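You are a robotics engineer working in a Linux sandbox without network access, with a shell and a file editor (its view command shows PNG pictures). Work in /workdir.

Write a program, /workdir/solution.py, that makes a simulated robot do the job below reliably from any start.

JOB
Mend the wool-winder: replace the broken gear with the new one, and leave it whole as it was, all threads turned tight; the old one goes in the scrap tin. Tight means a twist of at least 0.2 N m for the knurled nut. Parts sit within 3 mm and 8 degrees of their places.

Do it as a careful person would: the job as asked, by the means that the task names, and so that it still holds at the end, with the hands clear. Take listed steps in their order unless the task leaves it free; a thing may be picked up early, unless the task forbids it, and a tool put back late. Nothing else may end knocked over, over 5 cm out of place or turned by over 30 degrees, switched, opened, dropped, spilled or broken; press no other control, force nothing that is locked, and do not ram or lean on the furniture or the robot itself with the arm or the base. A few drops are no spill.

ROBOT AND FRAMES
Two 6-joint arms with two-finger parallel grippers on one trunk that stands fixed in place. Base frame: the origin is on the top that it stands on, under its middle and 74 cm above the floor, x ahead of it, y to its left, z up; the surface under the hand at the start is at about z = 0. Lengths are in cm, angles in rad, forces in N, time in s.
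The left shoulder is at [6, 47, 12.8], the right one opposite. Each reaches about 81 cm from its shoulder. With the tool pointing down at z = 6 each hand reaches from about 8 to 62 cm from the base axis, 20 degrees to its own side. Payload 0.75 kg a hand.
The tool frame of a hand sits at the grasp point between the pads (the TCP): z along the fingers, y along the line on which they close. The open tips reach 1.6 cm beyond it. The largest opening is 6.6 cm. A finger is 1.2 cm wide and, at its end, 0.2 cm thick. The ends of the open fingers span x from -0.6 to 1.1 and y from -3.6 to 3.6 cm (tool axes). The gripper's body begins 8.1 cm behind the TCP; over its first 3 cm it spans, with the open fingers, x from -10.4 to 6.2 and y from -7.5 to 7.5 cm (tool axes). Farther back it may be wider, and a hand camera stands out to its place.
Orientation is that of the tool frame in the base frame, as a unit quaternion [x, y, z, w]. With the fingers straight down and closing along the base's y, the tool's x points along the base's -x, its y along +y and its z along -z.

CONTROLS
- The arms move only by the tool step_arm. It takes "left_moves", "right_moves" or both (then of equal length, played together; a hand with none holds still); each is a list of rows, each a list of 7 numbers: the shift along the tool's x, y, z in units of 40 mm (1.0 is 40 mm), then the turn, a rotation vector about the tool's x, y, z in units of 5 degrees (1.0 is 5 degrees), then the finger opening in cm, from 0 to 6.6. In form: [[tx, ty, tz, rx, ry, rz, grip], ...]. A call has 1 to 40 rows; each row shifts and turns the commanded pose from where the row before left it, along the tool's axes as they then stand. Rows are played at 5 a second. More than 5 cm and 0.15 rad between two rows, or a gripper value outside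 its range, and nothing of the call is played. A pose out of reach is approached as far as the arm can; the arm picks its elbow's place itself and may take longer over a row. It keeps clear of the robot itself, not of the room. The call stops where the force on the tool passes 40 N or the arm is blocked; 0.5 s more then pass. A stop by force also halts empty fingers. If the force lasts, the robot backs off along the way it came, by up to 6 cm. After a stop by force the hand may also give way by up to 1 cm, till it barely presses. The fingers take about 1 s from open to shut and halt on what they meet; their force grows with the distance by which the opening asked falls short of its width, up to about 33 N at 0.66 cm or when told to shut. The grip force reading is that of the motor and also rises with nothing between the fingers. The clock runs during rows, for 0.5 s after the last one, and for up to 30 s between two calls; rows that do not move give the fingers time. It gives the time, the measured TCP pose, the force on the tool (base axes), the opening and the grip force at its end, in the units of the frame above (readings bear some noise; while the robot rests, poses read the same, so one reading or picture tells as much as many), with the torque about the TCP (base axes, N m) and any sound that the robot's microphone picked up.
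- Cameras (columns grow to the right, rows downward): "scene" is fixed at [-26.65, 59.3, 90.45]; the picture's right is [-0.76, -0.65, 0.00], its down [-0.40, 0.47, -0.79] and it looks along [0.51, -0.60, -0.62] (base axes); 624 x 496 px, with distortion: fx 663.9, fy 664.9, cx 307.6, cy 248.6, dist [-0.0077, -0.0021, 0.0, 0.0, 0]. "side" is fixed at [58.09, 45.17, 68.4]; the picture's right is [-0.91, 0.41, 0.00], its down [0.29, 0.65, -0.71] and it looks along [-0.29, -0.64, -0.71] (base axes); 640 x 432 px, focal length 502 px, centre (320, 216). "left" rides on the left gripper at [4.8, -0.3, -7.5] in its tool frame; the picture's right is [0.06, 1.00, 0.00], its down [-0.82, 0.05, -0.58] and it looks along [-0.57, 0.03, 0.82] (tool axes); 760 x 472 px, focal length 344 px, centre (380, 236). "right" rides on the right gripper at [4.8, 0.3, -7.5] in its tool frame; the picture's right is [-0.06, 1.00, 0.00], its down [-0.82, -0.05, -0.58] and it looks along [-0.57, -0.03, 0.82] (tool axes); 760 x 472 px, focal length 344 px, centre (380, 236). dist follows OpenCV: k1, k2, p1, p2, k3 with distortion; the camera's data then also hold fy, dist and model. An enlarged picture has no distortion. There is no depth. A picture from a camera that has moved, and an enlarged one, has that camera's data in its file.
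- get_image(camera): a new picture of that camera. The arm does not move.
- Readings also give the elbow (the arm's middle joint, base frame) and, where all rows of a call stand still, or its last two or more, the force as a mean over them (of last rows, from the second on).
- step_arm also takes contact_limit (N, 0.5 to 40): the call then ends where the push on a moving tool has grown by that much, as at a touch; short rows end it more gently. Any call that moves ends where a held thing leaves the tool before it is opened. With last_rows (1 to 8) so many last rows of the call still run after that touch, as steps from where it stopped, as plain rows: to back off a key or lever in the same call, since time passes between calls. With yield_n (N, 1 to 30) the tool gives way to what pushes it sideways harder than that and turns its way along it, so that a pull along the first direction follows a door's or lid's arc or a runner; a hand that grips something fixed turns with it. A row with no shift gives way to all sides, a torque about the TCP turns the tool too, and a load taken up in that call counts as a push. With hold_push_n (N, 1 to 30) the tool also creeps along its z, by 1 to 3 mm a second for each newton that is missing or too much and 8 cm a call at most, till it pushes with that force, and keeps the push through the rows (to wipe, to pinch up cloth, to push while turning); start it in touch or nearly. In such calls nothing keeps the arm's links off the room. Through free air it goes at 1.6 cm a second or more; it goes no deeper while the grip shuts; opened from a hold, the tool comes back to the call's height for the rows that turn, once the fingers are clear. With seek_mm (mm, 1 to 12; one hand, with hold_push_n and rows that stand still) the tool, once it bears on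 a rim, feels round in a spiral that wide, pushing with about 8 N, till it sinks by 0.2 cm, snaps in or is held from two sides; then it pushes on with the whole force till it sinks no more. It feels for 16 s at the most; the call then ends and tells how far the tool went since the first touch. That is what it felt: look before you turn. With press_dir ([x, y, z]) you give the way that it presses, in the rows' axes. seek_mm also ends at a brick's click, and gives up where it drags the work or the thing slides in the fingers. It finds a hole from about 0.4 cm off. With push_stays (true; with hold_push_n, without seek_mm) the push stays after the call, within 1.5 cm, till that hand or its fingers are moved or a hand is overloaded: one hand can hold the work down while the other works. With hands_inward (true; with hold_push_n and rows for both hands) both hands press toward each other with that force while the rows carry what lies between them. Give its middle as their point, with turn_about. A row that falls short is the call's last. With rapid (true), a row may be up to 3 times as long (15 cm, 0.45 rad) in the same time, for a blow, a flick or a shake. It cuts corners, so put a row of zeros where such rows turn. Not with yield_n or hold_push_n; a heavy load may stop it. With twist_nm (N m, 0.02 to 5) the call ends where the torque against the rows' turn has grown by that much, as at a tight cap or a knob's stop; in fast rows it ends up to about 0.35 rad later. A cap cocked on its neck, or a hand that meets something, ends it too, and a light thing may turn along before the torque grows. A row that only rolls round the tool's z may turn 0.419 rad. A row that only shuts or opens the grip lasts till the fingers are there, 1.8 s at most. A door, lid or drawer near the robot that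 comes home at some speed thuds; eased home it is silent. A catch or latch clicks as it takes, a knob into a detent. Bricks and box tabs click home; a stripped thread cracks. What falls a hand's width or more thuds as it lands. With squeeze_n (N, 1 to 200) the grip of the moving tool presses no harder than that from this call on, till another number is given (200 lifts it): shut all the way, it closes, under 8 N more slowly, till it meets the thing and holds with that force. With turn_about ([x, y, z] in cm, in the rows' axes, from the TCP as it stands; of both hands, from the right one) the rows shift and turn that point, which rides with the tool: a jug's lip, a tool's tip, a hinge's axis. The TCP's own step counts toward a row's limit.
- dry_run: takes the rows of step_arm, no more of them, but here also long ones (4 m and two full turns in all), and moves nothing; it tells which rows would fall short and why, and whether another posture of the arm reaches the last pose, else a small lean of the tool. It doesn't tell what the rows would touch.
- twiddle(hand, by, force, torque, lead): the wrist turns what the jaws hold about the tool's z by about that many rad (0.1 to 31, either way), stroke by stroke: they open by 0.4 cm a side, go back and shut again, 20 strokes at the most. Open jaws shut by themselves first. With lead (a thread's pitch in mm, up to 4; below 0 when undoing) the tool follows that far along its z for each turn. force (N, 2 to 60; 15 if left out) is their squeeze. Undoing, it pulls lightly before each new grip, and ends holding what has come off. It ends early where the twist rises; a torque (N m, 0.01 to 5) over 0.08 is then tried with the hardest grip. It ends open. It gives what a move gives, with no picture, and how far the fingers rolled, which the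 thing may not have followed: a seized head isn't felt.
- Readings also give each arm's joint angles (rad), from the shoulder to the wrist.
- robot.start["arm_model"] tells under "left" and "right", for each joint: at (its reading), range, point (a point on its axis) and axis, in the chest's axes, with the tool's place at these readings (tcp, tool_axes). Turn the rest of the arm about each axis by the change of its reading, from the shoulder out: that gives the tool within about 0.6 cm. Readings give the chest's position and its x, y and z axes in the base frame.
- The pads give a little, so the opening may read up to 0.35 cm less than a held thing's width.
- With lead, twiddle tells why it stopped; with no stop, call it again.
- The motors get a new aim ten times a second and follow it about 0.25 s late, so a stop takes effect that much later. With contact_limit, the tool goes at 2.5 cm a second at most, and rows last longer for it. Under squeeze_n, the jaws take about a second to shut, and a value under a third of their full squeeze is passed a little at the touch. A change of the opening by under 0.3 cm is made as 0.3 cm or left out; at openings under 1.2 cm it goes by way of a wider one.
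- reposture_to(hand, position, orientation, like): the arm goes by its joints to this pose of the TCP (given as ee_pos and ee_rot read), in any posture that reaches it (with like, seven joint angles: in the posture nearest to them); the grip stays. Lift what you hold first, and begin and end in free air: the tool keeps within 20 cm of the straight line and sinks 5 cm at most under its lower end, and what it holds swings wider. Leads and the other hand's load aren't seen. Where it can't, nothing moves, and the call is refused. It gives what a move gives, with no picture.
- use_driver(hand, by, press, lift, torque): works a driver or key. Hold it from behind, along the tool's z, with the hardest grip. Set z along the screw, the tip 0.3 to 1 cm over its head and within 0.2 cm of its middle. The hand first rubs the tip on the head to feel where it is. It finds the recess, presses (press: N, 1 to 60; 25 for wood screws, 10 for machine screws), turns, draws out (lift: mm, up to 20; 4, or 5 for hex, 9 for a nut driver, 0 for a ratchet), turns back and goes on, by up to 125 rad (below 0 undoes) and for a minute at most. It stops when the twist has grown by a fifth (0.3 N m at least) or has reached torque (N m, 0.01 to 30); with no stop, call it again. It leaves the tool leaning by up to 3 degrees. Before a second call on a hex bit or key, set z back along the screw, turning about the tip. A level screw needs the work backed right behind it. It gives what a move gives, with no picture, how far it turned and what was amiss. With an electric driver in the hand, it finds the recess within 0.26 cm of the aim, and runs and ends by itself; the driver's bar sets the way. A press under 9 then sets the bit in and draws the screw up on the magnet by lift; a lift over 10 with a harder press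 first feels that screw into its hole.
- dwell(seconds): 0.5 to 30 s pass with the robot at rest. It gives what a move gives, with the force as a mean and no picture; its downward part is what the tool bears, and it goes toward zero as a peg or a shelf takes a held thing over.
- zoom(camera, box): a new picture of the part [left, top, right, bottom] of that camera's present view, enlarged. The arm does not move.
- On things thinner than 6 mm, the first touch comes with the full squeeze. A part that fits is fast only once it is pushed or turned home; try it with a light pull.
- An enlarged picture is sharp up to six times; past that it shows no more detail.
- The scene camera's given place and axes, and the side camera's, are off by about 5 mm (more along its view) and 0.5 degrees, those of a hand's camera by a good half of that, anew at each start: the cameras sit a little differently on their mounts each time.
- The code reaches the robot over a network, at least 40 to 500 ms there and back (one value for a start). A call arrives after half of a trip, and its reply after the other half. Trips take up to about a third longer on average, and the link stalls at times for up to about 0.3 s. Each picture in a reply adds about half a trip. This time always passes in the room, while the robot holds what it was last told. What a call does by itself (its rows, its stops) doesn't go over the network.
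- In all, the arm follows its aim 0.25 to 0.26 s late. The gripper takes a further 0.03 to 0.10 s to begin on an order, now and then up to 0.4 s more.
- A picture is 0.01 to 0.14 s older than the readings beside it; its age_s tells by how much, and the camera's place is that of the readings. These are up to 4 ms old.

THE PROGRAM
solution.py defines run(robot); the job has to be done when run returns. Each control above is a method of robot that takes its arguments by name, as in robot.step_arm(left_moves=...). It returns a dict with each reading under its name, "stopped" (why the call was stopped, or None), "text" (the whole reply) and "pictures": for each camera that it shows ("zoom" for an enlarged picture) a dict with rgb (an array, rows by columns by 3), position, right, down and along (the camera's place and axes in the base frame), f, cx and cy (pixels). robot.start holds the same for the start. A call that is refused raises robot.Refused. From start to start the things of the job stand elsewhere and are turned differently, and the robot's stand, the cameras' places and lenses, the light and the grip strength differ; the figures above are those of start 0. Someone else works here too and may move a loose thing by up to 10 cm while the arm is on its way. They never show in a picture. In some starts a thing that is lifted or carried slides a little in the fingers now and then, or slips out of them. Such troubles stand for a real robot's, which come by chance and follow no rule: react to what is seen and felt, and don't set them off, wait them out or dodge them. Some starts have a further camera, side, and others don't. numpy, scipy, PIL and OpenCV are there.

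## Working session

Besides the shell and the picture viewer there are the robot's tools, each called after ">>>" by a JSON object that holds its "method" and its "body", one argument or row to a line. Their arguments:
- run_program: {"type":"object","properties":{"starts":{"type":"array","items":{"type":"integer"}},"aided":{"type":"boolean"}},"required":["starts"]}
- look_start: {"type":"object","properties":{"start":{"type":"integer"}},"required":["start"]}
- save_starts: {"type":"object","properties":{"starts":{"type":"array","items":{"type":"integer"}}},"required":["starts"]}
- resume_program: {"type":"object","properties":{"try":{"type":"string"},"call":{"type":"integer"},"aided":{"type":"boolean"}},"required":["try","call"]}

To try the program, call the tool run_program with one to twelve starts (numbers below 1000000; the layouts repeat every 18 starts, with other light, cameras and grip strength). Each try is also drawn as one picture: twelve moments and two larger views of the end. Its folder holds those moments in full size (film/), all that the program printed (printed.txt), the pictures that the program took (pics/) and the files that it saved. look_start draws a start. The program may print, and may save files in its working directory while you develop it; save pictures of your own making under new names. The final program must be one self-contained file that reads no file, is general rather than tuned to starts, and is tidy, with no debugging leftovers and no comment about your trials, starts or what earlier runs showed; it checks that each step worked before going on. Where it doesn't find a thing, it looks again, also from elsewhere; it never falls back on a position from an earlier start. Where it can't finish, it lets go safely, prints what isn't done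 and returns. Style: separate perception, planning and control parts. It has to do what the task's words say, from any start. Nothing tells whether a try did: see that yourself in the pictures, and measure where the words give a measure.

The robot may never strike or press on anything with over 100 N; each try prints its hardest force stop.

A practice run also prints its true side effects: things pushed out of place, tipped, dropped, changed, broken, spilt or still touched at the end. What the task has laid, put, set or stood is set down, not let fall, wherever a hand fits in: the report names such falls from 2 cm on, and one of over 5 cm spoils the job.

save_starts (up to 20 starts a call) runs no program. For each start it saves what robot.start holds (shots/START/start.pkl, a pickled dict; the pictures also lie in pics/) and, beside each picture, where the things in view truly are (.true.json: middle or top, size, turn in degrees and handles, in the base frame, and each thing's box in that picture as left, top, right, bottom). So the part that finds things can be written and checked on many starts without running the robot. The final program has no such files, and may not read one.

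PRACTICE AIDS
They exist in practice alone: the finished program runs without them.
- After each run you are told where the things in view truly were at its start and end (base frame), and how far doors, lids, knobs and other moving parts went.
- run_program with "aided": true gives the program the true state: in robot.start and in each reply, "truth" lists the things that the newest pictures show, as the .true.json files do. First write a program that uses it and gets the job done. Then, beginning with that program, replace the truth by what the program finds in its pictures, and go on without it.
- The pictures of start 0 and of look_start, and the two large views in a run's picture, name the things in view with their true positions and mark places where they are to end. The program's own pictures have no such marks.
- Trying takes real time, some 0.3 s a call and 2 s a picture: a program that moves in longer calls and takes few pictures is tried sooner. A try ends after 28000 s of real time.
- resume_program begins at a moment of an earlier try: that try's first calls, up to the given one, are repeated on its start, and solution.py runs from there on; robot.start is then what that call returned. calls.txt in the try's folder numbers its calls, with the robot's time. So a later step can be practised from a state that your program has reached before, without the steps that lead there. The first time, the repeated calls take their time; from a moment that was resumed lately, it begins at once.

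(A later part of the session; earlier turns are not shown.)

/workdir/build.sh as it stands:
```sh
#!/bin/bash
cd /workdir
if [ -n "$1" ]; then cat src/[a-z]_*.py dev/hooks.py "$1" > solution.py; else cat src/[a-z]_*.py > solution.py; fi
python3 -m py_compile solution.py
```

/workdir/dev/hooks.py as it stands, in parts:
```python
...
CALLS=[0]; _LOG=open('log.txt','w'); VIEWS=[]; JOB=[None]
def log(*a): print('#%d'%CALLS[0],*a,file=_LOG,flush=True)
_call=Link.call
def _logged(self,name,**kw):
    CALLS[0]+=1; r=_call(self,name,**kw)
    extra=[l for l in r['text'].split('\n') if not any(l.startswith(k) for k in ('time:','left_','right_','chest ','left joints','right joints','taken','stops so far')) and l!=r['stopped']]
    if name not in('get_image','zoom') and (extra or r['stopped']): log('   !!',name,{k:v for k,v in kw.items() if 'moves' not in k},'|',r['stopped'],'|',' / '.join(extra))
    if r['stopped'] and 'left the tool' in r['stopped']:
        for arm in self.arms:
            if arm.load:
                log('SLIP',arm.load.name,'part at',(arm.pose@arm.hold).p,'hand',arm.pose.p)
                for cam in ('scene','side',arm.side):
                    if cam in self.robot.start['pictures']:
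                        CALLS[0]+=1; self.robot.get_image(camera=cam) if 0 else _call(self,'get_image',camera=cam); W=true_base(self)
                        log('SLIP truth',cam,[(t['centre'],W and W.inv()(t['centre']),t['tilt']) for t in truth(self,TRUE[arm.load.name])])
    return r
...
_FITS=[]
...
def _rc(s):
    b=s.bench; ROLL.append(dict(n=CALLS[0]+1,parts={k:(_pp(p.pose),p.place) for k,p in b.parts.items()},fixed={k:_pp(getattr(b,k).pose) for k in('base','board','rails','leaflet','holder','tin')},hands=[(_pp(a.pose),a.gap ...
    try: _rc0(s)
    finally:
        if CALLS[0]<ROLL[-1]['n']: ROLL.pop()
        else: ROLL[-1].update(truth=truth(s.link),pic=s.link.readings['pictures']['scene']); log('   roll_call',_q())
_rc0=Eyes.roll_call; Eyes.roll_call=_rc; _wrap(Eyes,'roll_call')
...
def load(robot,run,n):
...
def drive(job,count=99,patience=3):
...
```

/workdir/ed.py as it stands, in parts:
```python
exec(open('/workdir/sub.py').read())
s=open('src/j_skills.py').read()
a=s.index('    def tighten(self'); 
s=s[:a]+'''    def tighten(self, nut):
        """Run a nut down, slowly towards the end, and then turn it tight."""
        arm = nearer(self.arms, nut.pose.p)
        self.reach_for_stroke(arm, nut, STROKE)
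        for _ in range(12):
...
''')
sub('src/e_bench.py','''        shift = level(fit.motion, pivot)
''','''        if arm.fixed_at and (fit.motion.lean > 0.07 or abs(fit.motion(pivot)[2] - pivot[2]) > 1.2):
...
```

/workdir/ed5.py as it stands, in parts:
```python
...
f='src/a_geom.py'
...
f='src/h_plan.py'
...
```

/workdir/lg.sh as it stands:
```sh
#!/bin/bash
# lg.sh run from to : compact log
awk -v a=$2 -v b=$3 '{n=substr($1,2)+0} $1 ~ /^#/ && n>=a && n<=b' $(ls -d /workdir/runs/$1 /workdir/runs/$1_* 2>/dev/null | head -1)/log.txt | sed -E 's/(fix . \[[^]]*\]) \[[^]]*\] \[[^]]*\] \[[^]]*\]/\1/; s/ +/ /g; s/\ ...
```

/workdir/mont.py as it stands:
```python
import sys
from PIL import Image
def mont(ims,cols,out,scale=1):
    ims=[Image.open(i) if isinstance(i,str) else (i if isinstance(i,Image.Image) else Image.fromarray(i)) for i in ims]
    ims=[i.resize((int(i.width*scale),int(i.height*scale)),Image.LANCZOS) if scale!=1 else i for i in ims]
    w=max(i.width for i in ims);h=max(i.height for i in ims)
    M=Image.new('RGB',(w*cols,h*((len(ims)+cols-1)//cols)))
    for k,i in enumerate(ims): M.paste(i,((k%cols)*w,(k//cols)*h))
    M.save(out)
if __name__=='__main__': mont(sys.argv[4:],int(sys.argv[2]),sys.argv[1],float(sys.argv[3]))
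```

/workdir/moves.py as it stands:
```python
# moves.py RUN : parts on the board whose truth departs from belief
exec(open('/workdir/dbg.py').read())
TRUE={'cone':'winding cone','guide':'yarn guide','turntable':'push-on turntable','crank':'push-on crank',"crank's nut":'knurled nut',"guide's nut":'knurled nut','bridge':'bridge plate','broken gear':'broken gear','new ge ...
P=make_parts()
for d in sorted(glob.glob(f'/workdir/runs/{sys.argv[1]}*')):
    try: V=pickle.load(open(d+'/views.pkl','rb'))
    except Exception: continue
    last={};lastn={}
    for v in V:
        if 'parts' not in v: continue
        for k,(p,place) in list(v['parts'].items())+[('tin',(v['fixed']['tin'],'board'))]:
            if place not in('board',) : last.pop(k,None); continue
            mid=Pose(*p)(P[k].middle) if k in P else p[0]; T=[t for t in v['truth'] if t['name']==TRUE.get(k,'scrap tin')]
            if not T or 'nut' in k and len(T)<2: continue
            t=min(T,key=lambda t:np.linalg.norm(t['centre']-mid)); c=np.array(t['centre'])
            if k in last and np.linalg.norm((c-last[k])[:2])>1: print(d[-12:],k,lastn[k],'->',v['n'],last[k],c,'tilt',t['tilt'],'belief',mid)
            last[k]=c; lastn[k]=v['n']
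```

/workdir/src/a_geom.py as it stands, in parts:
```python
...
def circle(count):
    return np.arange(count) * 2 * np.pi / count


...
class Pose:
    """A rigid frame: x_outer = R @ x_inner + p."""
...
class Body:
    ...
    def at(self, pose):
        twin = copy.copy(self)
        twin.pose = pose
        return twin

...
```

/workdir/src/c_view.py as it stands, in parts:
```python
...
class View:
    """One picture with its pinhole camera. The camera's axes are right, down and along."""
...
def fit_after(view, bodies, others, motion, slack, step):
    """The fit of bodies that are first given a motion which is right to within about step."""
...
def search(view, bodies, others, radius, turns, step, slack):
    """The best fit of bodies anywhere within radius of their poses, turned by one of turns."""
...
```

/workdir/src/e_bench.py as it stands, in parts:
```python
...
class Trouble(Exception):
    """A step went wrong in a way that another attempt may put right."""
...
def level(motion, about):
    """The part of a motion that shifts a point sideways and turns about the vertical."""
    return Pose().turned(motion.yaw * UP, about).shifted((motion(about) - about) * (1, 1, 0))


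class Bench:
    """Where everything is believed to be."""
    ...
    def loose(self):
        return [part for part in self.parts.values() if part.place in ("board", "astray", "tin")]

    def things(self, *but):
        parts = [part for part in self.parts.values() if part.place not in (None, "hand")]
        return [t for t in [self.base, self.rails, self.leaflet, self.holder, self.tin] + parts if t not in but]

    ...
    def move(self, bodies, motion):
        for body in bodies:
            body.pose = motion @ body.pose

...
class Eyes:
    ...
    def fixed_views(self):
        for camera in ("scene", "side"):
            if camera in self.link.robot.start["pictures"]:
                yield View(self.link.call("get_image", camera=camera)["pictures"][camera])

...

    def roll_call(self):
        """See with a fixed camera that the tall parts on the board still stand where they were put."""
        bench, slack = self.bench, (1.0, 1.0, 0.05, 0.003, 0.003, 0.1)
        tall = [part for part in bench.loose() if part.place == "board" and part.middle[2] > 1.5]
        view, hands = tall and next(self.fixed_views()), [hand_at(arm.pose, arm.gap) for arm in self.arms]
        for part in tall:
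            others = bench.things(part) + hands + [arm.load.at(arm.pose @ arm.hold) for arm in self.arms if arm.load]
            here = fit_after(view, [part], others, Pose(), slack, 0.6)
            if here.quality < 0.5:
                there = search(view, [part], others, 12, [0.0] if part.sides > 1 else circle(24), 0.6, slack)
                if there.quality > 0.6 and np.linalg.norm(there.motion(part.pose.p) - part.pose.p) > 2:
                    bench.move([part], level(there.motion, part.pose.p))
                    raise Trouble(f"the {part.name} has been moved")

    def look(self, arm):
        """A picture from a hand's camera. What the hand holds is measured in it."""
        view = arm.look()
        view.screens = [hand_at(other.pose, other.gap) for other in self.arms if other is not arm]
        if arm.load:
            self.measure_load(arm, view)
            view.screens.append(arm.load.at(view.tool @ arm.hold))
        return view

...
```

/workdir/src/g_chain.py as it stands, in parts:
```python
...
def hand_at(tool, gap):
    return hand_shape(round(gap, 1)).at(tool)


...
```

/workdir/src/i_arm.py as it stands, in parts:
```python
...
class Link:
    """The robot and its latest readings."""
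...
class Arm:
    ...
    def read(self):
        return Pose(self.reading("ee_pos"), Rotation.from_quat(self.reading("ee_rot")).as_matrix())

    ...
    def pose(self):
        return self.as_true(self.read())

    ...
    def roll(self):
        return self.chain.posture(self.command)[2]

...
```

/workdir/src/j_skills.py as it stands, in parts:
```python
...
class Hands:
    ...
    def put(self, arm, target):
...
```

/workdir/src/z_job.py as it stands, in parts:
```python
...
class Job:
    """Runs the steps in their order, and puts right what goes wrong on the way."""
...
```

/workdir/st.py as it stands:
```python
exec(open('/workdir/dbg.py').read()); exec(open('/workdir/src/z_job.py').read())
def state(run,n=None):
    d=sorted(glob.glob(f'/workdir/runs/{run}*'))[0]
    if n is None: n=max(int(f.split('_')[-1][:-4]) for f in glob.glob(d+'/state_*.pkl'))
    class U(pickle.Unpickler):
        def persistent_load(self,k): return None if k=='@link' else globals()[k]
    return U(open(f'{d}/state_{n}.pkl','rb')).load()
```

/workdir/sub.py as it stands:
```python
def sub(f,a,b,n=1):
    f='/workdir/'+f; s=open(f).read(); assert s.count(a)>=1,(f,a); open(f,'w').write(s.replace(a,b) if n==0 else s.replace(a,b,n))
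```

```bash
cd /workdir && python3 moves.py 040; grep -h ROLLDRIFT runs/040*/log.txt; for r in 104 114; do grep travel runs/040_start$r/log.txt | tail -14 | cut -c1-90; done; cat > t12.py <<'E'
exec(open('/workdir/dbg.py').read())
TRUE={'cone':'winding cone','turntable':'push-on turntable','crank':'push-on crank'}
def cases(run):
    for d in sorted(glob.glob(f'/workdir/runs/{run}*')):
        for r in pickle.load(open(d+'/roll.pkl','rb')):
            b=Bench()
            for k,p in r['fixed'].items(): getattr(b,k).pose=Pose(*p)
            for k,(p,place) in r['parts'].items(): b.parts[k].pose=Pose(*p); b.parts[k].place=place
            hands=[hand_at(Pose(*p),g) for p,g,l in r['hands']]+[b.parts[l[0]].at(Pose(*l[1])) for p,g,l in r['hands'] if l]
            yield d[-3:],r,b,hands,View(r['pic'])
if __name__=='__main__':
  slack=(1.0, 1.0, 0.05, 0.003, 0.003, 0.1)
  for d,r,b,hands,v in cases(sys.argv[1]):
    s=''
    for k in TRUE:
        p=b.parts[k]
        if p.place!='board': continue
        others=b.things(p)+hands
        here=fit_after(v,[p],others,Pose(),slack,.6); there=search(v,[p],others,12,[0.] if p.sides>1 else circle(24),.6,slack)
        T=[t for t in r['truth'] if t['name']==TRUE[k]]; mid=p.pose(p.middle)
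        s+=' | %s %.2f/%d there %.2f/%d d%.1f'%(k[:2],here.quality,here.count,there.quality,there.count,np.linalg.norm(there.motion(mid)-mid))+(' T%.1f'%np.linalg.norm(T[0]['centre']-mid) if T else ' T-')
    print(d,r['n'],s)
E
python3 t12.py 040
```

```text
#540       ROLLDRIFT right [ -0.  -8.  41.   7. -27.  -1.] roll 0.28 [  0.  17.  65.   8. -75. 192.]
#541       ROLLDRIFT right [  0. -53.  35.   3. -27.  -5.] roll 0.28 [  4. -37.  55.   0. -32.   0.]
#586       ROLLDRIFT right [ -4.  -6.  32.   4. -24. -11.] roll 0.48 [ -1.  15.  70.   0. -87. -10.]
#587       ROLLDRIFT right [  0. -55.  37.   4. -24.  -7.] roll 0.49 [  0. -30.  26.   5. -16. -10.]
#786    travel r [ 30.97 -11.32  11.01] top 23.1 miss [ 0.06 -0.17  0.31] t 1170.5
#855    travel r [ 47.11 -34.22  13.35] top 13.8 miss [-0.56 -0.2   0.56] t 1309.7
#872    travel r [ 30.82 -15.09  16.37] top 19.3 miss [-0.2  -0.18  0.52] t 1330.0
#899    travel r [ 30. -40.  23.] top 23.0 miss [0.08 0.2  0.21] t 1363.3
#901    travel l [25.05 15.32  6.74] top 23.1 miss [0.02 0.36 0.54] t 1367.4
#923    travel l [31.87  4.18 12.02] top 12.1 miss [0.22 0.09 0.3 ] t 1393.7
#953    travel l [30. 40. 23.] top 23.0 miss [ 0.24 -0.3   0.39] t 1432.7
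#955    travel r [ 31.69 -42.45   8.76] top 23.2 miss [0.08 0.36 0.85] t 1435.8
#976    travel r [31.3  -5.98 13.83] top 17.8 miss [-0.28 -0.38  0.85] t 1462.6
#1004    travel r [ 41.04 -28.35  11.08] top 15.3 miss [-0.32  0.3  -0.44] t 1497.7
#1022    travel r [31.29 -6.1  18.84] top 18.9 miss [ 0.02 -0.52  0.93] t 1520.1
#1067    travel r [ 29.7 -16.9  15.3] top 17.6 miss [ 0.15  0.15 -0.05] t 1570.9
#1069    travel r [29.79 -8.79 19.15] top 19.2 miss [-0.1  -0.32  0.92] t 1573.5
#1071    travel r [ 30. -40.  23.] top 23.0 miss [ 0.01 -0.02 -0.04] t 1577.7
#717    travel r [ 28.67 -11.79  10.98] top 23.0 miss [-0.01 -0.2   0.47] t 1057.1
#786    travel r [ 47.23 -36.42  13.42] top 13.9 miss [-0.2   0.04  0.56] t 1190.7
#803    travel r [ 28.28 -15.78  15.82] top 19.1 miss [-0.09 -0.18  0.57] t 1211.7
#824    travel r [ 30. -40.  23.] top 23.0 miss [ 0.08  0.05 -0.18] t 1236.3
#826    travel l [30.22 15.69  6.74] top 23.0 miss [-0.05  0.37  0.41] t 1240.5
#849    travel l [30.56  3.68 12.62] top 12.6 miss [0.12 0.33 0.28] t 1268.1
#872    travel l [30. 40. 23.] top 23.0 miss [ 0.41 -0.21 -0.05] t 1300.2
#874    travel r [ 40.03 -16.13   8.91] top 22.9 miss [-0.12 -0.13  0.65] t 1304.2
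#894    travel r [29.32 -6.52 13.27] top 13.7 miss [ 0.11 -0.28 -0.07] t 1326.3
#922    travel r [ 41.28 -30.    11.08] top 14.7 miss [-0.11 -0.01 -0.36] t 1359.8
#937    travel r [29.33 -6.58 18.3 ] top 18.7 miss [ 0.08 -0.28  0.59] t 1379.4
#967    travel r [ 27.23 -17.45  15.39] top 17.9 miss [ 0.01  0.2  -0.01] t 1413.3
#969    travel r [27.91 -9.2  19.32] top 19.3 miss [-0.02 -0.49  0.7 ] t 1416.0
#971    travel r [ 30. -40.  23.] top 23.0 miss [0.24 0.09 0.23] t 1420.1
104 50  | co 0.93/106 there 0.93/106 d0.4 T0.3
104 71  | co 0.00/0 there 0.21/30 d8.6 T0.3
104 122  | co 0.83/151 there 0.84/152 d0.4 T0.3
104 159  | co 0.00/0 there 0.08/17 d11.8 T0.3
104 177  | co 0.83/150 there 0.83/151 d0.4 T0.3 | tu 0.53/65 there 0.59/71 d0.7 T0.1
104 219  | co 0.83/150 there 0.83/150 d0.4 T0.3 | tu 0.52/64 there 0.62/75 d0.7 T0.1
104 234  | co 0.82/149 there 0.83/151 d0.4 T0.3 | tu 0.52/64 there 0.63/76 d0.7 T0.1 | cr 0.58/27 there 0.40/44 d3.5 T0.2
104 300  | co 0.83/151 there 0.85/153 d0.4 T0.3 | tu 0.53/65 there 0.60/73 d0.7 T0.1 | cr 0.03/7 there 0.08/14 d12.6 T0.2
104 320  | co 0.83/150 there 0.84/152 d0.4 T0.3 | tu 0.53/65 there 0.60/73 d0.7 T0.1 | cr 0.03/7 there 0.09/16 d12.6 T0.2
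104 335  | co 0.81/147 there 0.83/151 d0.4 T0.3 | tu 0.53/65 there 0.62/75 d0.7 T0.1 | cr 0.89/109 there 0.89/109 d0.4 T0.2
104 407  | co 0.00/0 there 0.19/29 d8.5 T0.3 | tu 0.77/68 there 0.80/70 d0.7 T0.1 | cr 0.89/109 there 0.90/110 d0.5 T0.3
104 422  | co 0.00/0 there 0.11/22 d10.0 T0.3 | tu 0.54/66 there 0.78/92 d0.7 T0.1 | cr 0.89/109 there 0.89/109 d0.5 T0.3
104 436  | co 0.79/81 there 0.79/81 d0.4 T0.3 | tu 0.54/66 there 0.55/67 d0.7 T0.1 | cr 0.90/110 there 0.90/110 d0.5 T0.3
104 455  | co 0.00/0 there 0.11/25 d10.1 T0.3 | tu 0.62/75 there 0.66/79 d0.2 T0.1 | cr 0.89/109 there 0.90/110 d0.4 T0.3
104 472  | co 0.82/148 there 0.83/150 d0.4 T0.3 | tu 0.59/71 there 0.57/69 d0.7 T0.1 | cr 0.89/109 there 0.89/109 d0.5 T0.3
104 497  | co 0.00/0 there 0.13/21 d6.9 T0.3 | tu 0.60/73 there 0.57/69 d0.3 T0.1 | cr 0.00/0 there 0.12/19 d12.6 T0.3
104 500  | co 0.82/149 there 0.83/151 d0.4 T0.3 | tu 0.56/68 there 0.55/67 d0.7 T0.1 | cr 0.69/86 there 0.69/86 d0.5 T0.3
104 518  | co 0.82/149 there 0.83/150 d0.4 T0.3 | tu 0.56/68 there 0.55/67 d0.7 T0.1 | cr 0.88/108 there 0.89/109 d0.5 T0.3
104 537  | co 0.83/150 there 0.85/154 d0.4 T0.3 | tu 0.73/22 there 0.74/23 d0.4 T0.1 | cr 0.89/109 there 0.90/110 d0.4 T0.3
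104 563  | co 0.22/28 there 0.47/35 d2.3 T0.2 | tu 0.43/54 there 0.44/55 d0.3 T0.1 | cr 0.88/108 there 0.90/110 d0.5 T0.3
104 583  | co 0.83/150 there 0.83/151 d0.4 T0.2 | tu 0.52/63 there 0.78/92 d0.7 T0.1 | cr 0.90/110 there 0.90/110 d0.5 T0.3
104 629  | co 0.82/148 there 0.83/151 d0.4 T0.3 | tu 0.51/63 there 0.62/75 d0.7 T0.1 | cr 0.87/107 there 0.87/107 d0.5 T0.3
104 642  | co 0.81/147 there 0.82/149 d0.4 T0.3 | tu 0.52/64 there 0.58/70 d0.7 T0.1 | cr 0.35/47 there 0.50/65 d1.0 T0.3
104 659  | co 0.82/149 there 0.83/151 d0.4 T0.3 | tu 0.51/63 there 0.63/76 d0.7 T0.1 | cr 0.89/109 there 0.89/109 d0.5 T0.3
104 678  | co 0.78/74 there 0.80/76 d0.4 T0.3 | tu 0.53/65 there 0.53/65 d0.7 T0.1 | cr 0.89/109 there 0.89/109 d0.5 T0.3
104 719  | co 0.83/150 there 0.83/150 d0.4 T0.2 | tu 0.52/64 there 0.65/78 d0.7 T0.1 | cr 0.88/108 there 0.90/109 d0.5 T0.3
104 785  | co 0.82/149 there 0.83/151 d0.4 T0.2 | tu 0.52/64 there 0.64/77 d0.7 T0.1 | cr 0.89/109 there 0.89/109 d0.5 T0.3
104 854  | co 0.00/0 there 0.14/23 d10.0 T0.3 | tu 0.61/74 there 0.68/81 d0.7 T0.1 | cr 0.89/109 there 0.89/109 d0.5 T0.3
104 871  | co 0.83/150 there 0.83/151 d0.4 T0.3 | tu 0.51/63 there 0.77/91 d0.7 T0.1 | cr 0.89/109 there 0.89/109 d0.5 T0.3
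104 900  | co 0.83/150 there 0.83/151 d0.4 T0.3 | tu 0.51/63 there 0.65/78 d0.7 T0.1 | cr 0.88/108 there 0.90/109 d0.4 T0.2
104 922  | co 0.83/151 there 0.83/151 d0.4 T0.3 | tu 0.52/64 there 0.59/72 d0.7 T0.1
104 954  | co 0.83/150 there 0.83/151 d0.4 T0.3 | tu 0.50/62 there 0.64/77 d0.7 T0.2
104 975  | co 0.85/154 there 0.85/154 d0.4 T0.3
104 1003  | co 0.00/0 there 0.05/12 d9.2 T0.3
114 46  | co 0.87/95 there 0.87/95 d0.9 T0.4
114 64  | co 0.00/0 there 0.13/26 d7.7 T0.4
114 89  | co 0.85/154 there 0.86/155 d0.8 T0.4
114 129  | co 0.00/0 there 0.25/18 d7.8 T0.4
114 145  | co 0.85/153 there 0.85/153 d0.8 T0.4 | tu 0.53/63 there 0.69/80 d0.9 T0.3
114 185  | co 0.86/155 there 0.87/158 d0.9 T0.4 | tu 0.75/66 there 0.78/68 d0.9 T0.3
114 202  | co 0.83/151 there 0.87/157 d0.9 T0.4 | tu 0.52/62 there 0.69/80 d0.9 T0.3 | cr 0.00/0 there 0.10/17 d9.9 T0.4
114 258  | co 0.85/154 there 0.86/155 d0.8 T0.4 | tu 0.76/48 there 0.76/48 d0.3 T0.3 | cr 0.00/0 there 0.38/47 d6.6 T0.4
114 272  | co 0.82/149 there 0.84/152 d0.9 T0.4 | tu 0.00/0 there 0.09/9 d10.3 T0.3 | cr 0.01/3 there 0.40/51 d7.9 T0.4
114 289  | co 0.83/151 there 0.85/154 d0.8 T0.4 | tu 0.52/62 there 0.69/80 d0.9 T0.3 | cr 0.93/114 there 0.92/114 d0.7 T0.4
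114 348  | co 0.00/0 there 0.15/26 d7.7 T0.4 | tu 0.65/53 there 0.67/54 d0.6 T0.3 | cr 0.92/113 there 0.93/114 d0.7 T0.4
114 365  | co 0.00/0 there 0.17/27 d7.8 T0.4 | tu 0.00/0 there 0.04/8 d11.7 T0.3 | cr 0.93/115 there 0.93/115 d0.7 T0.4
114 380  | co 0.80/91 there 0.80/91 d0.9 T0.4 | tu 0.52/62 there 0.69/80 d0.9 T0.3 | cr 0.93/115 there 0.93/114 d0.7 T0.4
114 397  | co 0.00/0 there 0.10/14 d6.7 T0.4 | tu 0.00/0 there 0.10/11 d10.0 T0.3 | cr 0.93/115 there 0.93/114 d0.7 T0.4
114 413  | co 0.84/152 there 0.85/154 d0.9 T0.4 | tu 0.52/62 there 0.68/79 d0.9 T0.3 | cr 0.93/114 there 0.93/114 d0.7 T0.4
114 440  | co 0.69/75 there 0.54/63 d1.8 T0.4 | tu 0.00/0 there 0.12/15 d11.1 T0.3 | cr 0.10/17 there 0.26/35 d8.4 T0.4
114 443  | co 0.86/155 there 0.85/154 d0.8 T0.4 | tu 0.52/62 there 0.68/79 d0.9 T0.3 | cr 0.03/7 there 0.10/17 d10.4 T0.4
114 463  | co 0.83/150 there 0.85/154 d0.9 T0.4 | tu 0.52/62 there 0.68/79 d0.9 T0.3 | cr 0.93/114 there 0.93/114 d0.7 T0.4
114 484  | co 0.82/36 there 0.82/37 d0.8 T0.4 | tu 0.52/62 there 0.67/78 d0.8 T0.3 | cr 0.93/114 there 0.93/114 d0.7 T0.4
114 518  | co 0.58/79 there 0.55/66 d1.8 T0.4 | tu 0.00/0 there 0.26/21 d8.9 T0.3 | cr 0.93/114 there 0.93/114 d0.7 T0.4
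114 534  | co 0.86/156 there 0.87/157 d0.8 T0.4 | tu 0.52/62 there 0.69/80 d0.9 T0.3 | cr 0.93/114 there 0.93/114 d0.7 T0.4
114 568  | co 0.85/154 there 0.85/154 d0.8 T0.4 | tu 0.52/62 there 0.68/79 d0.8 T0.3 | cr 0.93/114 there 0.93/114 d0.7 T0.4
114 580  | co 0.83/151 there 0.85/153 d0.8 T0.4 | tu 0.52/62 there 0.67/78 d0.8 T0.3 | cr 0.13/21 there 0.16/24 d12.1 T0.4
114 597  | co 0.83/150 there 0.85/153 d0.8 T0.4 | tu 0.52/62 there 0.69/80 d0.8 T0.3 | cr 0.92/113 there 0.91/113 d0.7 T0.4
114 610  | co 0.81/116 there 0.81/116 d0.9 T0.4 | tu 0.53/63 there 0.67/78 d0.8 T0.3 | cr 0.93/114 there 0.93/114 d0.7 T0.4
114 648  | co 0.85/154 there 0.86/156 d0.8 T0.4 | tu 0.52/62 there 0.69/80 d0.8 T0.3 | cr 0.91/112 there 0.90/111 d0.7 T0.4
114 716  | co 0.85/153 there 0.85/154 d0.8 T0.4 | tu 0.52/62 there 0.70/81 d0.8 T0.3 | cr 0.93/115 there 0.93/114 d0.7 T0.4
114 785  | co 0.00/0 there 0.15/23 d11.5 T0.4 | tu 0.68/36 there 0.82/42 d0.7 T0.3 | cr 0.93/114 there 0.91/112 d0.7 T0.4
114 802  | co 0.86/156 there 0.86/156 d0.8 T0.4 | tu 0.53/63 there 0.69/80 d0.9 T0.3 | cr 0.93/114 there 0.93/114 d0.7 T0.4
114 825  | co 0.83/150 there 0.86/156 d0.9 T0.4 | tu 0.52/62 there 0.68/79 d0.9 T0.3 | cr 0.92/113 there 0.91/112 d0.7 T0.4
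114 848  | co 0.84/152 there 0.86/155 d0.8 T0.4 | tu 0.52/62 there 0.70/81 d0.9 T0.3
114 873  | co 0.87/157 there 0.87/157 d0.8 T0.4 | tu 0.53/63 there 0.74/85 d0.8 T0.3
114 893  | co 0.80/78 there 0.83/80 d0.8 T0.4
114 921  | co 0.00/0 there 0.07/12 d9.1 T0.4
```

```bash
cd /workdir && grep -l ROLLDRIFT runs/040*/log.txt; grep -E '!!|travel r' runs/040_start104/log.txt | awk '{n=substr($1,2)+0} n<790' | cut -c1-150; cat > /tmp/a.py <<'E'
exec(open('/workdir/st.py').read())
for n in sorted(int(f.split('_')[-1][:-4]) for f in glob.glob('/workdir/runs/040_start104/state_*')):
    j=state('040_start104',n); print(n,[(a.lag*1000).round().astype(int).tolist() for a in j.arms])
E
python3 /tmp/a.py
```

```text
runs/040_start104/log.txt
#4    travel r [ 30. -40.  23.] top 24.0 miss [0.24 0.13 0.62] t 7.5
#9    travel r [30.52 -0.41 20.06] top 23.6 miss [ 0.05 -0.09  1.15] t 25.4
#11    travel r [ 22.91 -36.78  15.9 ] top 21.4 miss [-0.02  0.42  0.69] t 30.0
#13    travel r [ 24.38 -36.37  10.61] top 16.6 miss [-0.17  0.23  1.13] t 34.0
#15    travel r [31.3  -6.08 18.36] top 18.4 miss [-0.17 -0.24  0.46] t 40.8
#34    travel r [ 40.79 -28.54   8.17] top 18.7 miss [-0.03  0.14 -0.41] t 64.7
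#51    travel r [ 30.85 -15.19  15.26] top 15.8 miss [-0.14 -0.3   0.55] t 84.8
#72    travel r [ 46.82 -34.21  14.3 ] top 18.9 miss [-0.35  0.35  1.06] t 110.1
#123    travel r [31.27 -6.68 14.76] top 14.8 miss [ 0.   -0.27  0.58] t 175.6
#153    !! step_arm {} | None | heard: pop
#160    travel r [ 31.76 -42.6    5.89] top 13.3 miss [-0.12  0.31  0.15] t 228.1
#176    travel r [ 30. -40.  23.] top 23.0 miss [-0.16  0.16  0.01] t 257.5
#193    travel r [31.35 -4.9  12.41] top 23.1 miss [-0.03 -0.39  0.59] t 287.3
#214    !! step_arm {} | None | heard: pop
#216    travel r [31.45 -4.19 11.95] top 12.0 miss [ 0.07  0.52 -0.67] t 315.8
#218    travel r [ 30. -40.  23.] top 23.0 miss [ 0.05  0.24 -0.19] t 322.6
#336    travel r [ 31.02 -11.37  10.45] top 22.9 miss [-0.04 -0.19  0.52] t 511.3
#408    travel r [ 31.03 -11.19  10.37] top 10.9 miss [0.07 0.08 0.28] t 626.4
#423    travel r [ 40.93 -14.61   5.04] top 10.1 miss [0.02 0.17 1.2 ] t 644.3
#437    travel r [31.45 -3.    9.  ] top 12.2 miss [ 0.11 -0.08  1.2 ] t 665.6
#456    travel r [ 37.72 -36.87   4.62] top 14.0 miss [0.05 0.1  0.92] t 691.3
#471    travel r [ 30. -40.  23.] top 23.0 miss [-0.18 -0.02 -0.33] t 712.0
#519    travel r [ 25.26 -35.9    6.11] top 22.7 miss [-0.16  0.14  0.92] t 774.6
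#538    travel r [31.5  -1.78 12.3 ] top 12.5 miss [ 0.14 -0.15  0.63] t 797.4
#564    travel r [ 37.78 -36.77   7.45] top 11.7 miss [ 0.04 -0.    1.13] t 832.2
#584    travel r [31.44 -2.95 12.48] top 14.1 miss [-0.16 -0.2   0.52] t 861.2
#628    travel r [ 30. -40.  23.] top 23.0 miss [ 0.01 -0.01 -0.14] t 916.8
#660    travel r [ 40.8  -14.59   6.24] top 23.0 miss [-0.07 -0.12  0.67] t 960.2
#679    travel r [ 31.04 -11.13  10.7 ] top 10.7 miss [ 0.14 -0.04 -0.61] t 982.5
#718    travel r [ 30. -40.  23.] top 23.0 miss [-0.38  0.13  0.03] t 1027.5
#777    !! step_arm {'twist_nm': 0.1} | stopped in row 9 (left hand): the torque grew by the amount asked; the commanded pose is now the measured one 
#786    travel r [ 30.97 -11.32  11.01] top 23.1 miss [ 0.06 -0.17  0.31] t 1170.5
14 [[[-4, -27, -10, -4, -4, -4], [4, 9, 10, 4, 4, 4]], [[-4, -27, -10, -4, -4, -4], [4, 9, 10, 4, 4, 4]]]
49 [[[-4, -27, -10, -4, -4, -4], [4, 9, 10, 4, 4, 4]], [[-3, -30, -9, -4, -10, -4], [3, 8, 15, 4, 2, 2]]]
121 [[[-4, -27, -10, -4, -4, -4], [4, 9, 10, 4, 4, 4]], [[-3, -31, -10, -9, -9, -7], [2, 9, 9, 5, -1, 4]]]
175 [[[0, -27, -10, -9, -7, -3], [3, 10, 10, 3, 2, 7]], [[-1, -31, -10, -11, -10, -5], [3, 10, 11, 6, -1, 3]]]
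233 [[[0, -28, -11, -3, -1, -5], [3, 15, 6, 2, 5, 4]], [[-1, -31, -6, -8, -10, -12], [4, 10, 14, 15, -1, 2]]]
333 [[[-2, -25, -8, -6, -3, -6], [4, 10, 7, 2, 10, 4]], [[-1, -31, -6, -8, -10, -12], [4, 10, 14, 15, -1, 2]]]
435 [[[-2, -25, -8, -6, -3, -6], [4, 10, 7, 2, 10, 4]], [[-2, -34, -3, -2, -12, -6], [4, 8, 15, 3, -8, -3]]]
470 [[[-2, -25, -8, -6, -3, -6], [4, 10, 7, 2, 10, 4]], [[-2, -39, -10, -9, -6, -7], [3, 14, 5, 3, -4, 1]]]
516 [[[-2, -36, -9, -5, -7, -4], [4, 8, 14, 1, 5, 4]], [[-2, -39, -10, -9, -6, -7], [3, 14, 5, 3, -4, 1]]]
562 [[[-2, -36, -9, -5, -7, -4], [4, 8, 14, 1, 5, 4]], [[-9, -49, -3, -10, -21, -12], [2, 4, 26, 5, -4, -2]]]
627 [[[-2, -36, -9, -5, -7, -4], [4, 8, 14, 1, 5, 4]], [[-5, -43, -11, -10, -13, -11], [0, 3, 24, 5, -7, -3]]]
657 [[[-2, -34, -12, -5, 1, -3], [4, 14, 3, 2, 6, 7]], [[-5, -43, -11, -10, -13, -11], [0, 3, 24, 5, -7, -3]]]
717 [[[-2, -34, -12, -5, 1, -3], [4, 14, 3, 2, 6, 7]], [[-5, -35, -5, -4, -12, -11], [3, 10, 18, 5, -6, -6]]]
783 [[[-3, -29, -12, -3, 0, 5], [3, 14, 3, 2, 6, 12]], [[-5, -35, -5, -4, -12, -11], [3, 10, 18, 5, -6, -6]]]
853 [[[-3, -29, -12, -3, 0, 5], [3, 14, 3, 2, 6, 12]], [[-6, -39, -7, 0, -6, -3], [2, 2, 11, 10, -3, 8]]]
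898 [[[-3, -29, -12, -3, 0, 5], [3, 14, 3, 2, 6, 12]], [[0, -27, -7, -13, -4, -4], [5, 13, 10, 6, -2, 10]]]
952 [[[-2, -39, -10, -14, -13, 2], [1, -1, 10, -3, -1, 9]], [[0, -27, -7, -13, -4, -4], [5, 13, 10, 6, -2, 10]]]
1002 [[[-2, -39, -10, -14, -13, 2], [1, -1, 10, -3, -1, 9]], [[1, -32, -14, -14, -3, -8], [3, 9, 3, 2, 2, 8]]]
1066 [[[-2, -39, -10, -14, -13, 2], [1, -1, 10, -3, -1, 9]], [[2, -24, -8, -13, -4, -8], [3, 15, 5, 2, 4, 4]]]
1068 [[[-2, -39, -10, -14, -13, 2], [1, -1, 10, -3, -1, 9]], [[2, -24, -8, -13, -4, -8], [3, 15, 5, 2, 4, 4]]]
1070 [[[-2, -39, -10, -14, -13, 2], [1, -1, 10, -3, -1, 9]], [[2, -24, -8, -13, -4, -8], [3, 15, 5, 2, 4, 4]]]
```

```bash
cd /workdir && ./lg.sh 040_start104 537 556 170; echo; ./lg.sh 040_start104 584 600 170
```

```text
#537 roll_call [0.87/150 1.00/22 0.96/109]
#538 travel r [31.5 -1.78 12.3 ] top 12.5 miss [0.14 -0.15 0.63] t 797.4
#539 load [0.82/71 0.82/71 0.82/71 0.82/71 0.82/71 0.52/45 0.64/56] hold [0.35 -0. 1.73] d [0.03 -0.01 0.01] gap 5.24
#539 fix r [0.91/255] est-true [0.02 0.08 -0.02] true_in_W [-0.9 0.06 11.8 ] yaw -23/158 tilt 0/0 
#539 mesh 11.2 |0.30| [('w', -93.0), ('l', -92.0), ('s', -92.0)]
#540 ROLLDRIFT right [-0. -8. 41. 7. -27. -1.] roll 0.28 [0. 17. 65. 8. -75. 192.]
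#541 ROLLDRIFT right [0. -53. 35. 3. -27. -5.] roll 0.28 [4. -37. 55. 0. -32. 0.]
#542 settle 3 [-0.13 -0.08 -0. ] 0.3deg
#543 load [0.83/72 0.84/73 0.83/72 0.82/71 0.83/72 0.52/45 0.61/53] hold [0.35 -0. 1.73] d [0.03 -0.01 0. ] gap 5.24
#543 fix r [0.94/296] est-true [0.02 0.08 -0. ] true_in_W [-1.2 0.04 9. ] yaw -34/146 tilt 0/0 
#543 mesh 10.8 |0.69| [('w', -93.0), ('l', -92.0), ('s', -92.0)]
#544 load [0.83/72 0.83/72 0.84/73 0.83/72 0.83/72 0.55/48 0.66/57] hold [0.35 -0. 1.73] d [0.03 -0.01 0.01] gap 5.24
#544 fix r [0.93/294] est-true [0.02 0.08 -0.01] true_in_W [-1.2 0.04 9. ] yaw -34/146 tilt 0/0 
#544 mesh 10.7 |0.88| [('w', -93.0), ('l', -92.0), ('s', -92.0)]
#546 settle 2 [-0.1 -0.03 -0.04] 0.4deg
#547 load [0.85/74] hold [0.35 0. 1.72] d [0.03 -0.01 -0. ] gap 5.24
#547 fix r [0.90/290] est-true [0.03 0.02 0.07] true_in_W [-1.1 0.05 5.7 ] yaw -34/147 tilt 0/0 
#547 mesh 10.8 |0.97| [('w', -93.0), ('l', -92.0), ('s', -92.0)]
#549 slide r -0.83 True 2 moved [-0.04 -0.01 -0.83] push 0 F [1.1 5.8 4.1] gap 5.24
#550 load [0.83/72 0.83/72 0.85/74 0.83/72 0.83/72 0.55/48 0.63/55] hold [0.35 0. 1.73] d [0.03 -0.01 0. ] gap 5.24
#550 fix r [0.88/284] est-true [0.02 0.05 0.04] true_in_W [-1.1 -0.05 4.9 ] yaw -34/147 tilt 1/0 
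#550 mesh 10.8 |0.78| [('w', -93.0), ('l', -92.0), ('s', -92.0)]

#584 travel r [31.44 -2.95 12.48] top 14.1 miss [-0.16 -0.2 0.52] t 861.2
#585 load [0.98/277] hold [0.32 -0.01 1.65] d [0.02 -0.01 -0.04] gap 3.1
#585 fix r [0.99/108] est-true [0.02 0.03 -0.04] true_in_W [0.21 -0.19 11.7 ] yaw -1/-0 tilt 0/0 
#586 ROLLDRIFT right [-4. -6. 32. 4. -24. -11.] roll 0.48 [-1. 15. 70. 0. -87. -10.]
#587 ROLLDRIFT right [0. -55. 37. 4. -24. -7.] roll 0.49 [0. -30. 26. 5. -16. -10.]
#589 settle 4 [-0.06 -0.05 0.19] 0.6deg
#590 load [0.99/281] hold [0.32 -0. 1.64] d [0.02 -0.01 -0.05] gap 3.1
#590 fix r [0.96/118] est-true [0.08 -0.04 0.02] true_in_W [-0. 0.1 8.6] yaw -0/-0 tilt 1/1 
#591 load [1.00/282] hold [0.32 -0. 1.64] d [0.02 -0.01 -0.05] gap 3.1
#591 fix r [0.95/117] est-true [0.08 -0.04 0.01] true_in_W [-0. 0.1 8.6] yaw -0/-0 tilt 0/1 
#597 settle 6 [-0.07 0.03 0.01] 1.1deg
#598 load [0.99/280] hold [0.33 -0. 1.63] d [0.03 -0.01 -0.06] gap 3.1
#598 fix r [0.95/144] est-true [0.1 -0.03 -0.02] true_in_W [-0. 0.1 7.3] yaw 0/1 tilt 1/1 
```

```bash
cd /workdir && cat > /tmp/e.py <<'E'
exec(open('/workdir/sub.py').read())
s=open('src/e_bench.py').read()
a=s.index('    def roll_call'); b=s.index('    def look(self, arm)')
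s=s[:a]+'''    def roll_call(self):
        """See with the fixed cameras that no tall part on the board has been moved to where a hand could hit it."""
        unseen = [part for part in self.bench.loose() if part.place == "board" and part.middle[2] > 1.5]
        for view in self.fixed_views() if unseen else ():
            unseen = [part for part in unseen if not self.confirms(view, part)]
            if not unseen:
                return

    def confirms(self, view, part):
        """Whether a fixed camera shows a part where it was put. It is trouble if it shows the part elsewhere."""
        others = self.bench.things(part) + [hand_at(arm.pose, arm.gap) for arm in self.arms]
        others += [arm.load.at(arm.pose @ arm.hold) for arm in self.arms if arm.load]
        slack, turns = (1.0, 1.0, 0.05, 0.003, 0.003, 0.1), [0.0] if part.sides > 1 else circle(24)
        if fit_after(view, [part], others, Pose(), slack, 0.6).quality > 0.45:
            return True
        fit = search(view, [part], others, 12, turns, 0.6, slack)
        if fit.quality > 0.6 and np.linalg.norm(fit.motion(part.pose.p) - part.pose.p) > 2.5:
            self.bench.move([part], level(fit.motion, part.pose.p))
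            raise Trouble(f"the {part.name} has been moved")
        return False

'''+s[b:]
open('src/e_bench.py','w').write(s)
sub('dev/hooks.py',"pic=s.link.readings['pictures']['scene'])","pics=dict(_PICS))")
sub('dev/hooks.py',"for a in s.arms])); _FITS.clear()","for a in s.arms])); _FITS.clear(); _PICS.clear()")
sub('dev/hooks.py',"    CALLS[0]+=1; r=_call(self,name,**kw)\n","    CALLS[0]+=1; r=_call(self,name,**kw); _PICS.update(r.get('pictures') or {})\n")
sub('dev/hooks.py',"_call=Link.call\n","_call=Link.call; _PICS={}\n")
sub('t12.py',"            yield d[-3:],r,b,hands,View(r['pic'])","            for c,p in (r.get('pics') or {'scene':r['pic']}).items(): yield d[-3:]+c,r,b,hands,View(p)")
E
python3 /tmp/e.py; cat > dev/t.py <<'E'
def run(robot): drive(load(robot,'039_start114',1241) if robot.start['time']>1 else Job(robot),patience=8)
E
./build.sh dev/t.py
```

```text
(no output)
```

>>> {"method": "resume_program", "body": {
  "try": "039_start114",
  "call": 1241,
  "aided": true
}}

```text
start 114: the program ran to its end; ended at 2020 s after 135 calls; force stops 1, the hardest at 49 N; side effects: none; picture: runs/041_start114/film.png
truly, at the start (base frame, cm): winder base middle [29.8, -4.1, 3.5], turned -96.0 degrees; large gear middle [30.6, 3.0, 5.3], turned -96.0 degrees; small gear middle [29.4, -7.2, 5.3], turned -96.0 degrees; new gear middle [31.5, -29.9, 1.5], turned -39.0 degrees; bridge plate middle [29.8, -4.2, 4.6], turned -96.0 degrees; yarn guide middle [28.4, -16.3, 7.3], turned -96.0 degrees; winding cone middle [29.4, -7.2, 11.2], turned -96.0 degrees; knurled nut middle [31.1, 7.9, 5.6], turned -96.0 degrees; knurled nut middle [28.9, -12.1, 5.6], turned -96.0 degrees; push-on crank middle [30.8, 5.0, 8.5],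 turned -96.0 degrees; push-on turntable middle [29.4, -7.2, 8.7], turned -96.0 degrees; broken gear middle [30.0, -3.0, 3.3], turned -85.0 degrees; scrap tin top [47.5, 5.6, 1.3], turned -91.0 degrees; scrap tin middle [47.5, 5.6, 2.3], turned -91.0 degrees; small t-shirt middle [31.1, 33.9, 3.2], its own corners (two of the hem, then the upper outer ends) [[23.2, 33.5, 0.1], [30.4, 34.3, 0.1], [36.0, 24.1, 0.1], [25.6, 41.6, 0.1]], the middle of its top edge [39.5, 31.7, 0.5], 20% lying open; winder board middle [46.5, -16.9, 1.7], turned -91.0 degrees
truly, at the end (base frame, cm): winder base middle [29.4, -4.0, 3.5], turned -96.0 degrees; large gear middle [30.1, 3.1, 5.3], turned -97.0 degrees; small gear middle [29.1, -7.1, 5.3], turned -98.0 degrees; new gear middle [29.6, -2.9, 3.3], turned -15.0 degrees; bridge plate middle [29.4, -4.1, 4.6], turned -95.0 degrees; yarn guide middle [28.3, -16.2, 7.3], turned -99.0 degrees; winding cone middle [29.2, -7.1, 11.2], turned 33.0 degrees; knurled nut middle [30.6, 8.0, 5.6], turned 2.0 degrees; knurled nut middle [28.7, -12.0, 5.6], turned -45.0 degrees; push-on crank middle [30.3, 5.1, 8.5], turned -96.0 degrees; push-on turntable middle [29.1, -7.1, 8.7], turned -45.0 degrees; broken gear middle [46.7, 6.2, 1.9], turned -23.0 degrees; scrap tin top [47.4, 5.7, 1.3], turned -91.0 degrees; small t-shirt middle [31.1, 33.9, 3.2], its own corners (two of the hem, then the upper outer ends) [[23.2, 33.5, 0.1], [30.4, 34.3, 0.1], [36.0, 24.1, 0.1], [25.6, 41.6, 0.1]], the middle of its top edge [39.5, 31.7, 0.5], 20% lying open; folded t-shirt middle [59.9, 40.5, 3.7], turned -89.0 degrees; winder board middle [46.5, -16.8, 1.7], turned -91.0 degrees
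Trouble: a thing is not where it was.
finished
calls 1376 recoveries 1
```

```bash
cd /workdir && grep -E 'ROLLDRIFT|travel|settle|TROUBLE|STEP|take' runs/041_start114/log.txt | sed -E 's/ +/ /g' | cut -c1-110 | head -40
```

```text
#1241 STEP ('turntable', 'seat')
#1242 travel r [29.32 -6.5 12.98] top 13.4 miss [0.64 0.63 1.11] t 1821.0
#1244 ROLLDRIFT right [ 11. -64. 61. -1. -31. 5.] roll 0.37 [ 4. -10. 111. 0. -90. 6.]
#1245 ROLLDRIFT right [ 8. -56. 44. 0. -26. 3.] roll 0.37 [ 0. 0. 21. 0. -6. 0.]
#1245 settle 2 [-0.12 -0.12 -0.11] 0.5deg
#1248 ROLLDRIFT right [ 5. -32. 34. 4. -32. 2.] roll 0.37 [ 0. 0. 0. 4. -10. 0.]
#1250 ROLLDRIFT right [ 7. -25. 37. -1. -20. -0.] roll 0.38 [0. 3. 0. 0. 4. 0.]
#1250 settle 4 [-0.02 0.04 -0.03] 0.3deg
#1271 STEP ('cone', 'seat')
#1271 take cone from board right pitch 0 -> seat [29.3 -6.89 7.7 ] 
#1272 travel r [ 41.35 -29.97 11.08] top 14.6 miss [ 0.27 0.36 -0.42] t 1856.7
#1273 TROUBLE in watch a thing is not where it was []
#1274 travel r [ 39.31 -30.97 15.9 ] top 15.9 miss [ 0.49 0.41 -0.85] t 1858.8
#1276 travel r [ 30.35 -32.21 15.9 ] top 15.9 miss [0.65 0.39 0.03] t 1868.3
#1278 travel r [ 32.82 -42.86 11.7 ] top 15.9 miss [0.16 0.6 0.04] t 1877.7
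#1279 take cone from astray right pitch 60 -> board [ 34.83 -40.94 1.32] ODD w3.5 aside 0.0 pick +35 put -49 t
#1280 travel r [ 37.03 -45.35 6.26] top 11.7 miss [-0. 0.4 0.32] t 1887.2
#1285 settle 4 [ 0.03 -0.06 0.08] 0.3deg
#1294 settle 4 [ 0.02 -0.06 0.19] 0.6deg
#1299 travel r [ 34.83 -40.21 8.97] top 9.3 miss [0.25 0.46 0.12] t 1913.5
#1301 ROLLDRIFT right [-19. -0. 10. -8. 1. -19.] roll 2.31 [-19. 14. 28. 9. -32. -62.]
#1302 ROLLDRIFT right [-19. -10. -7. -10. 11. -21.] roll 2.31 [-10. 0. -21. 0. 14. -9.]
#1303 settle 3 [ 0.23 -0.1 0.15] 0.3deg
#1314 travel r [ 33.29 -40.03 15.9 ] top 15.9 miss [ 0.25 0.29 -0.06] t 1934.4
#1316 travel r [ 33.95 -39.81 13.36] top 15.8 miss [0.23 0.3 0.95] t 1942.4
#1317 take cone from board right pitch 0 -> seat [29.3 -6.89 7.7 ] 
#1318 travel r [ 35.52 -39.41 11.33] top 14.3 miss [0.15 0.43 0.76] t 1946.2
#1320 ROLLDRIFT right [-15. -6. 19. -1. -16. -22.] roll 0.01 [-12. 10. 60. 0. -79. -22.]
#1323 settle 4 [-0.02 -0.05 -0.02] 0.8deg
#1331 settle 2 [-0.1 -0. -0.06] 1.0deg
#1337 travel r [29.31 -6.43 18.61] top 19.7 miss [0.47 0.41 0.22] t 1971.9
#1339 ROLLDRIFT right [ 7. -66. 54. 2. -29. -4.] roll 0.40 [ 4. -35. 137. 0. -115. -4.]
#1340 ROLLDRIFT right [ 8. -66. 49. 0. -23. 2.] roll 0.38 [ 9. -25. 32. 0. -18. 16.]
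#1341 ROLLDRIFT right [ 2. -73. 54. 5. -22. -3.] roll 0.39 [ 0. -14. 15. 12. 0. 0.]
#1342 ROLLDRIFT right [ 2. -72. 43. 2. -22. -1.] roll 0.39 [ 0. -11. 9. 7. 0. 0.]
#1342 settle 4 [-0.07 0.1 0.11] 0.7deg
#1344 ROLLDRIFT right [ 7. -64. 32. -1. -21. 1.] roll 0.38 [ 2. -2. 0. 0. 0. 4.]
#1345 ROLLDRIFT right [ 3. -23. 27. -1. -26. -1.] roll 0.39 [ 0. 3. 0. 0. -6. 0.]
#1346 ROLLDRIFT right [ 9. -72. 35. -1. -28. 7.] roll 0.38 [ 2. -11. 0. 0. -4. 4.]
#1348 ROLLDRIFT right [ 9. -62. 39. -2. -27. -3.] roll 0.38 [ 3. -13. 26. 0. -47. 0.]
```

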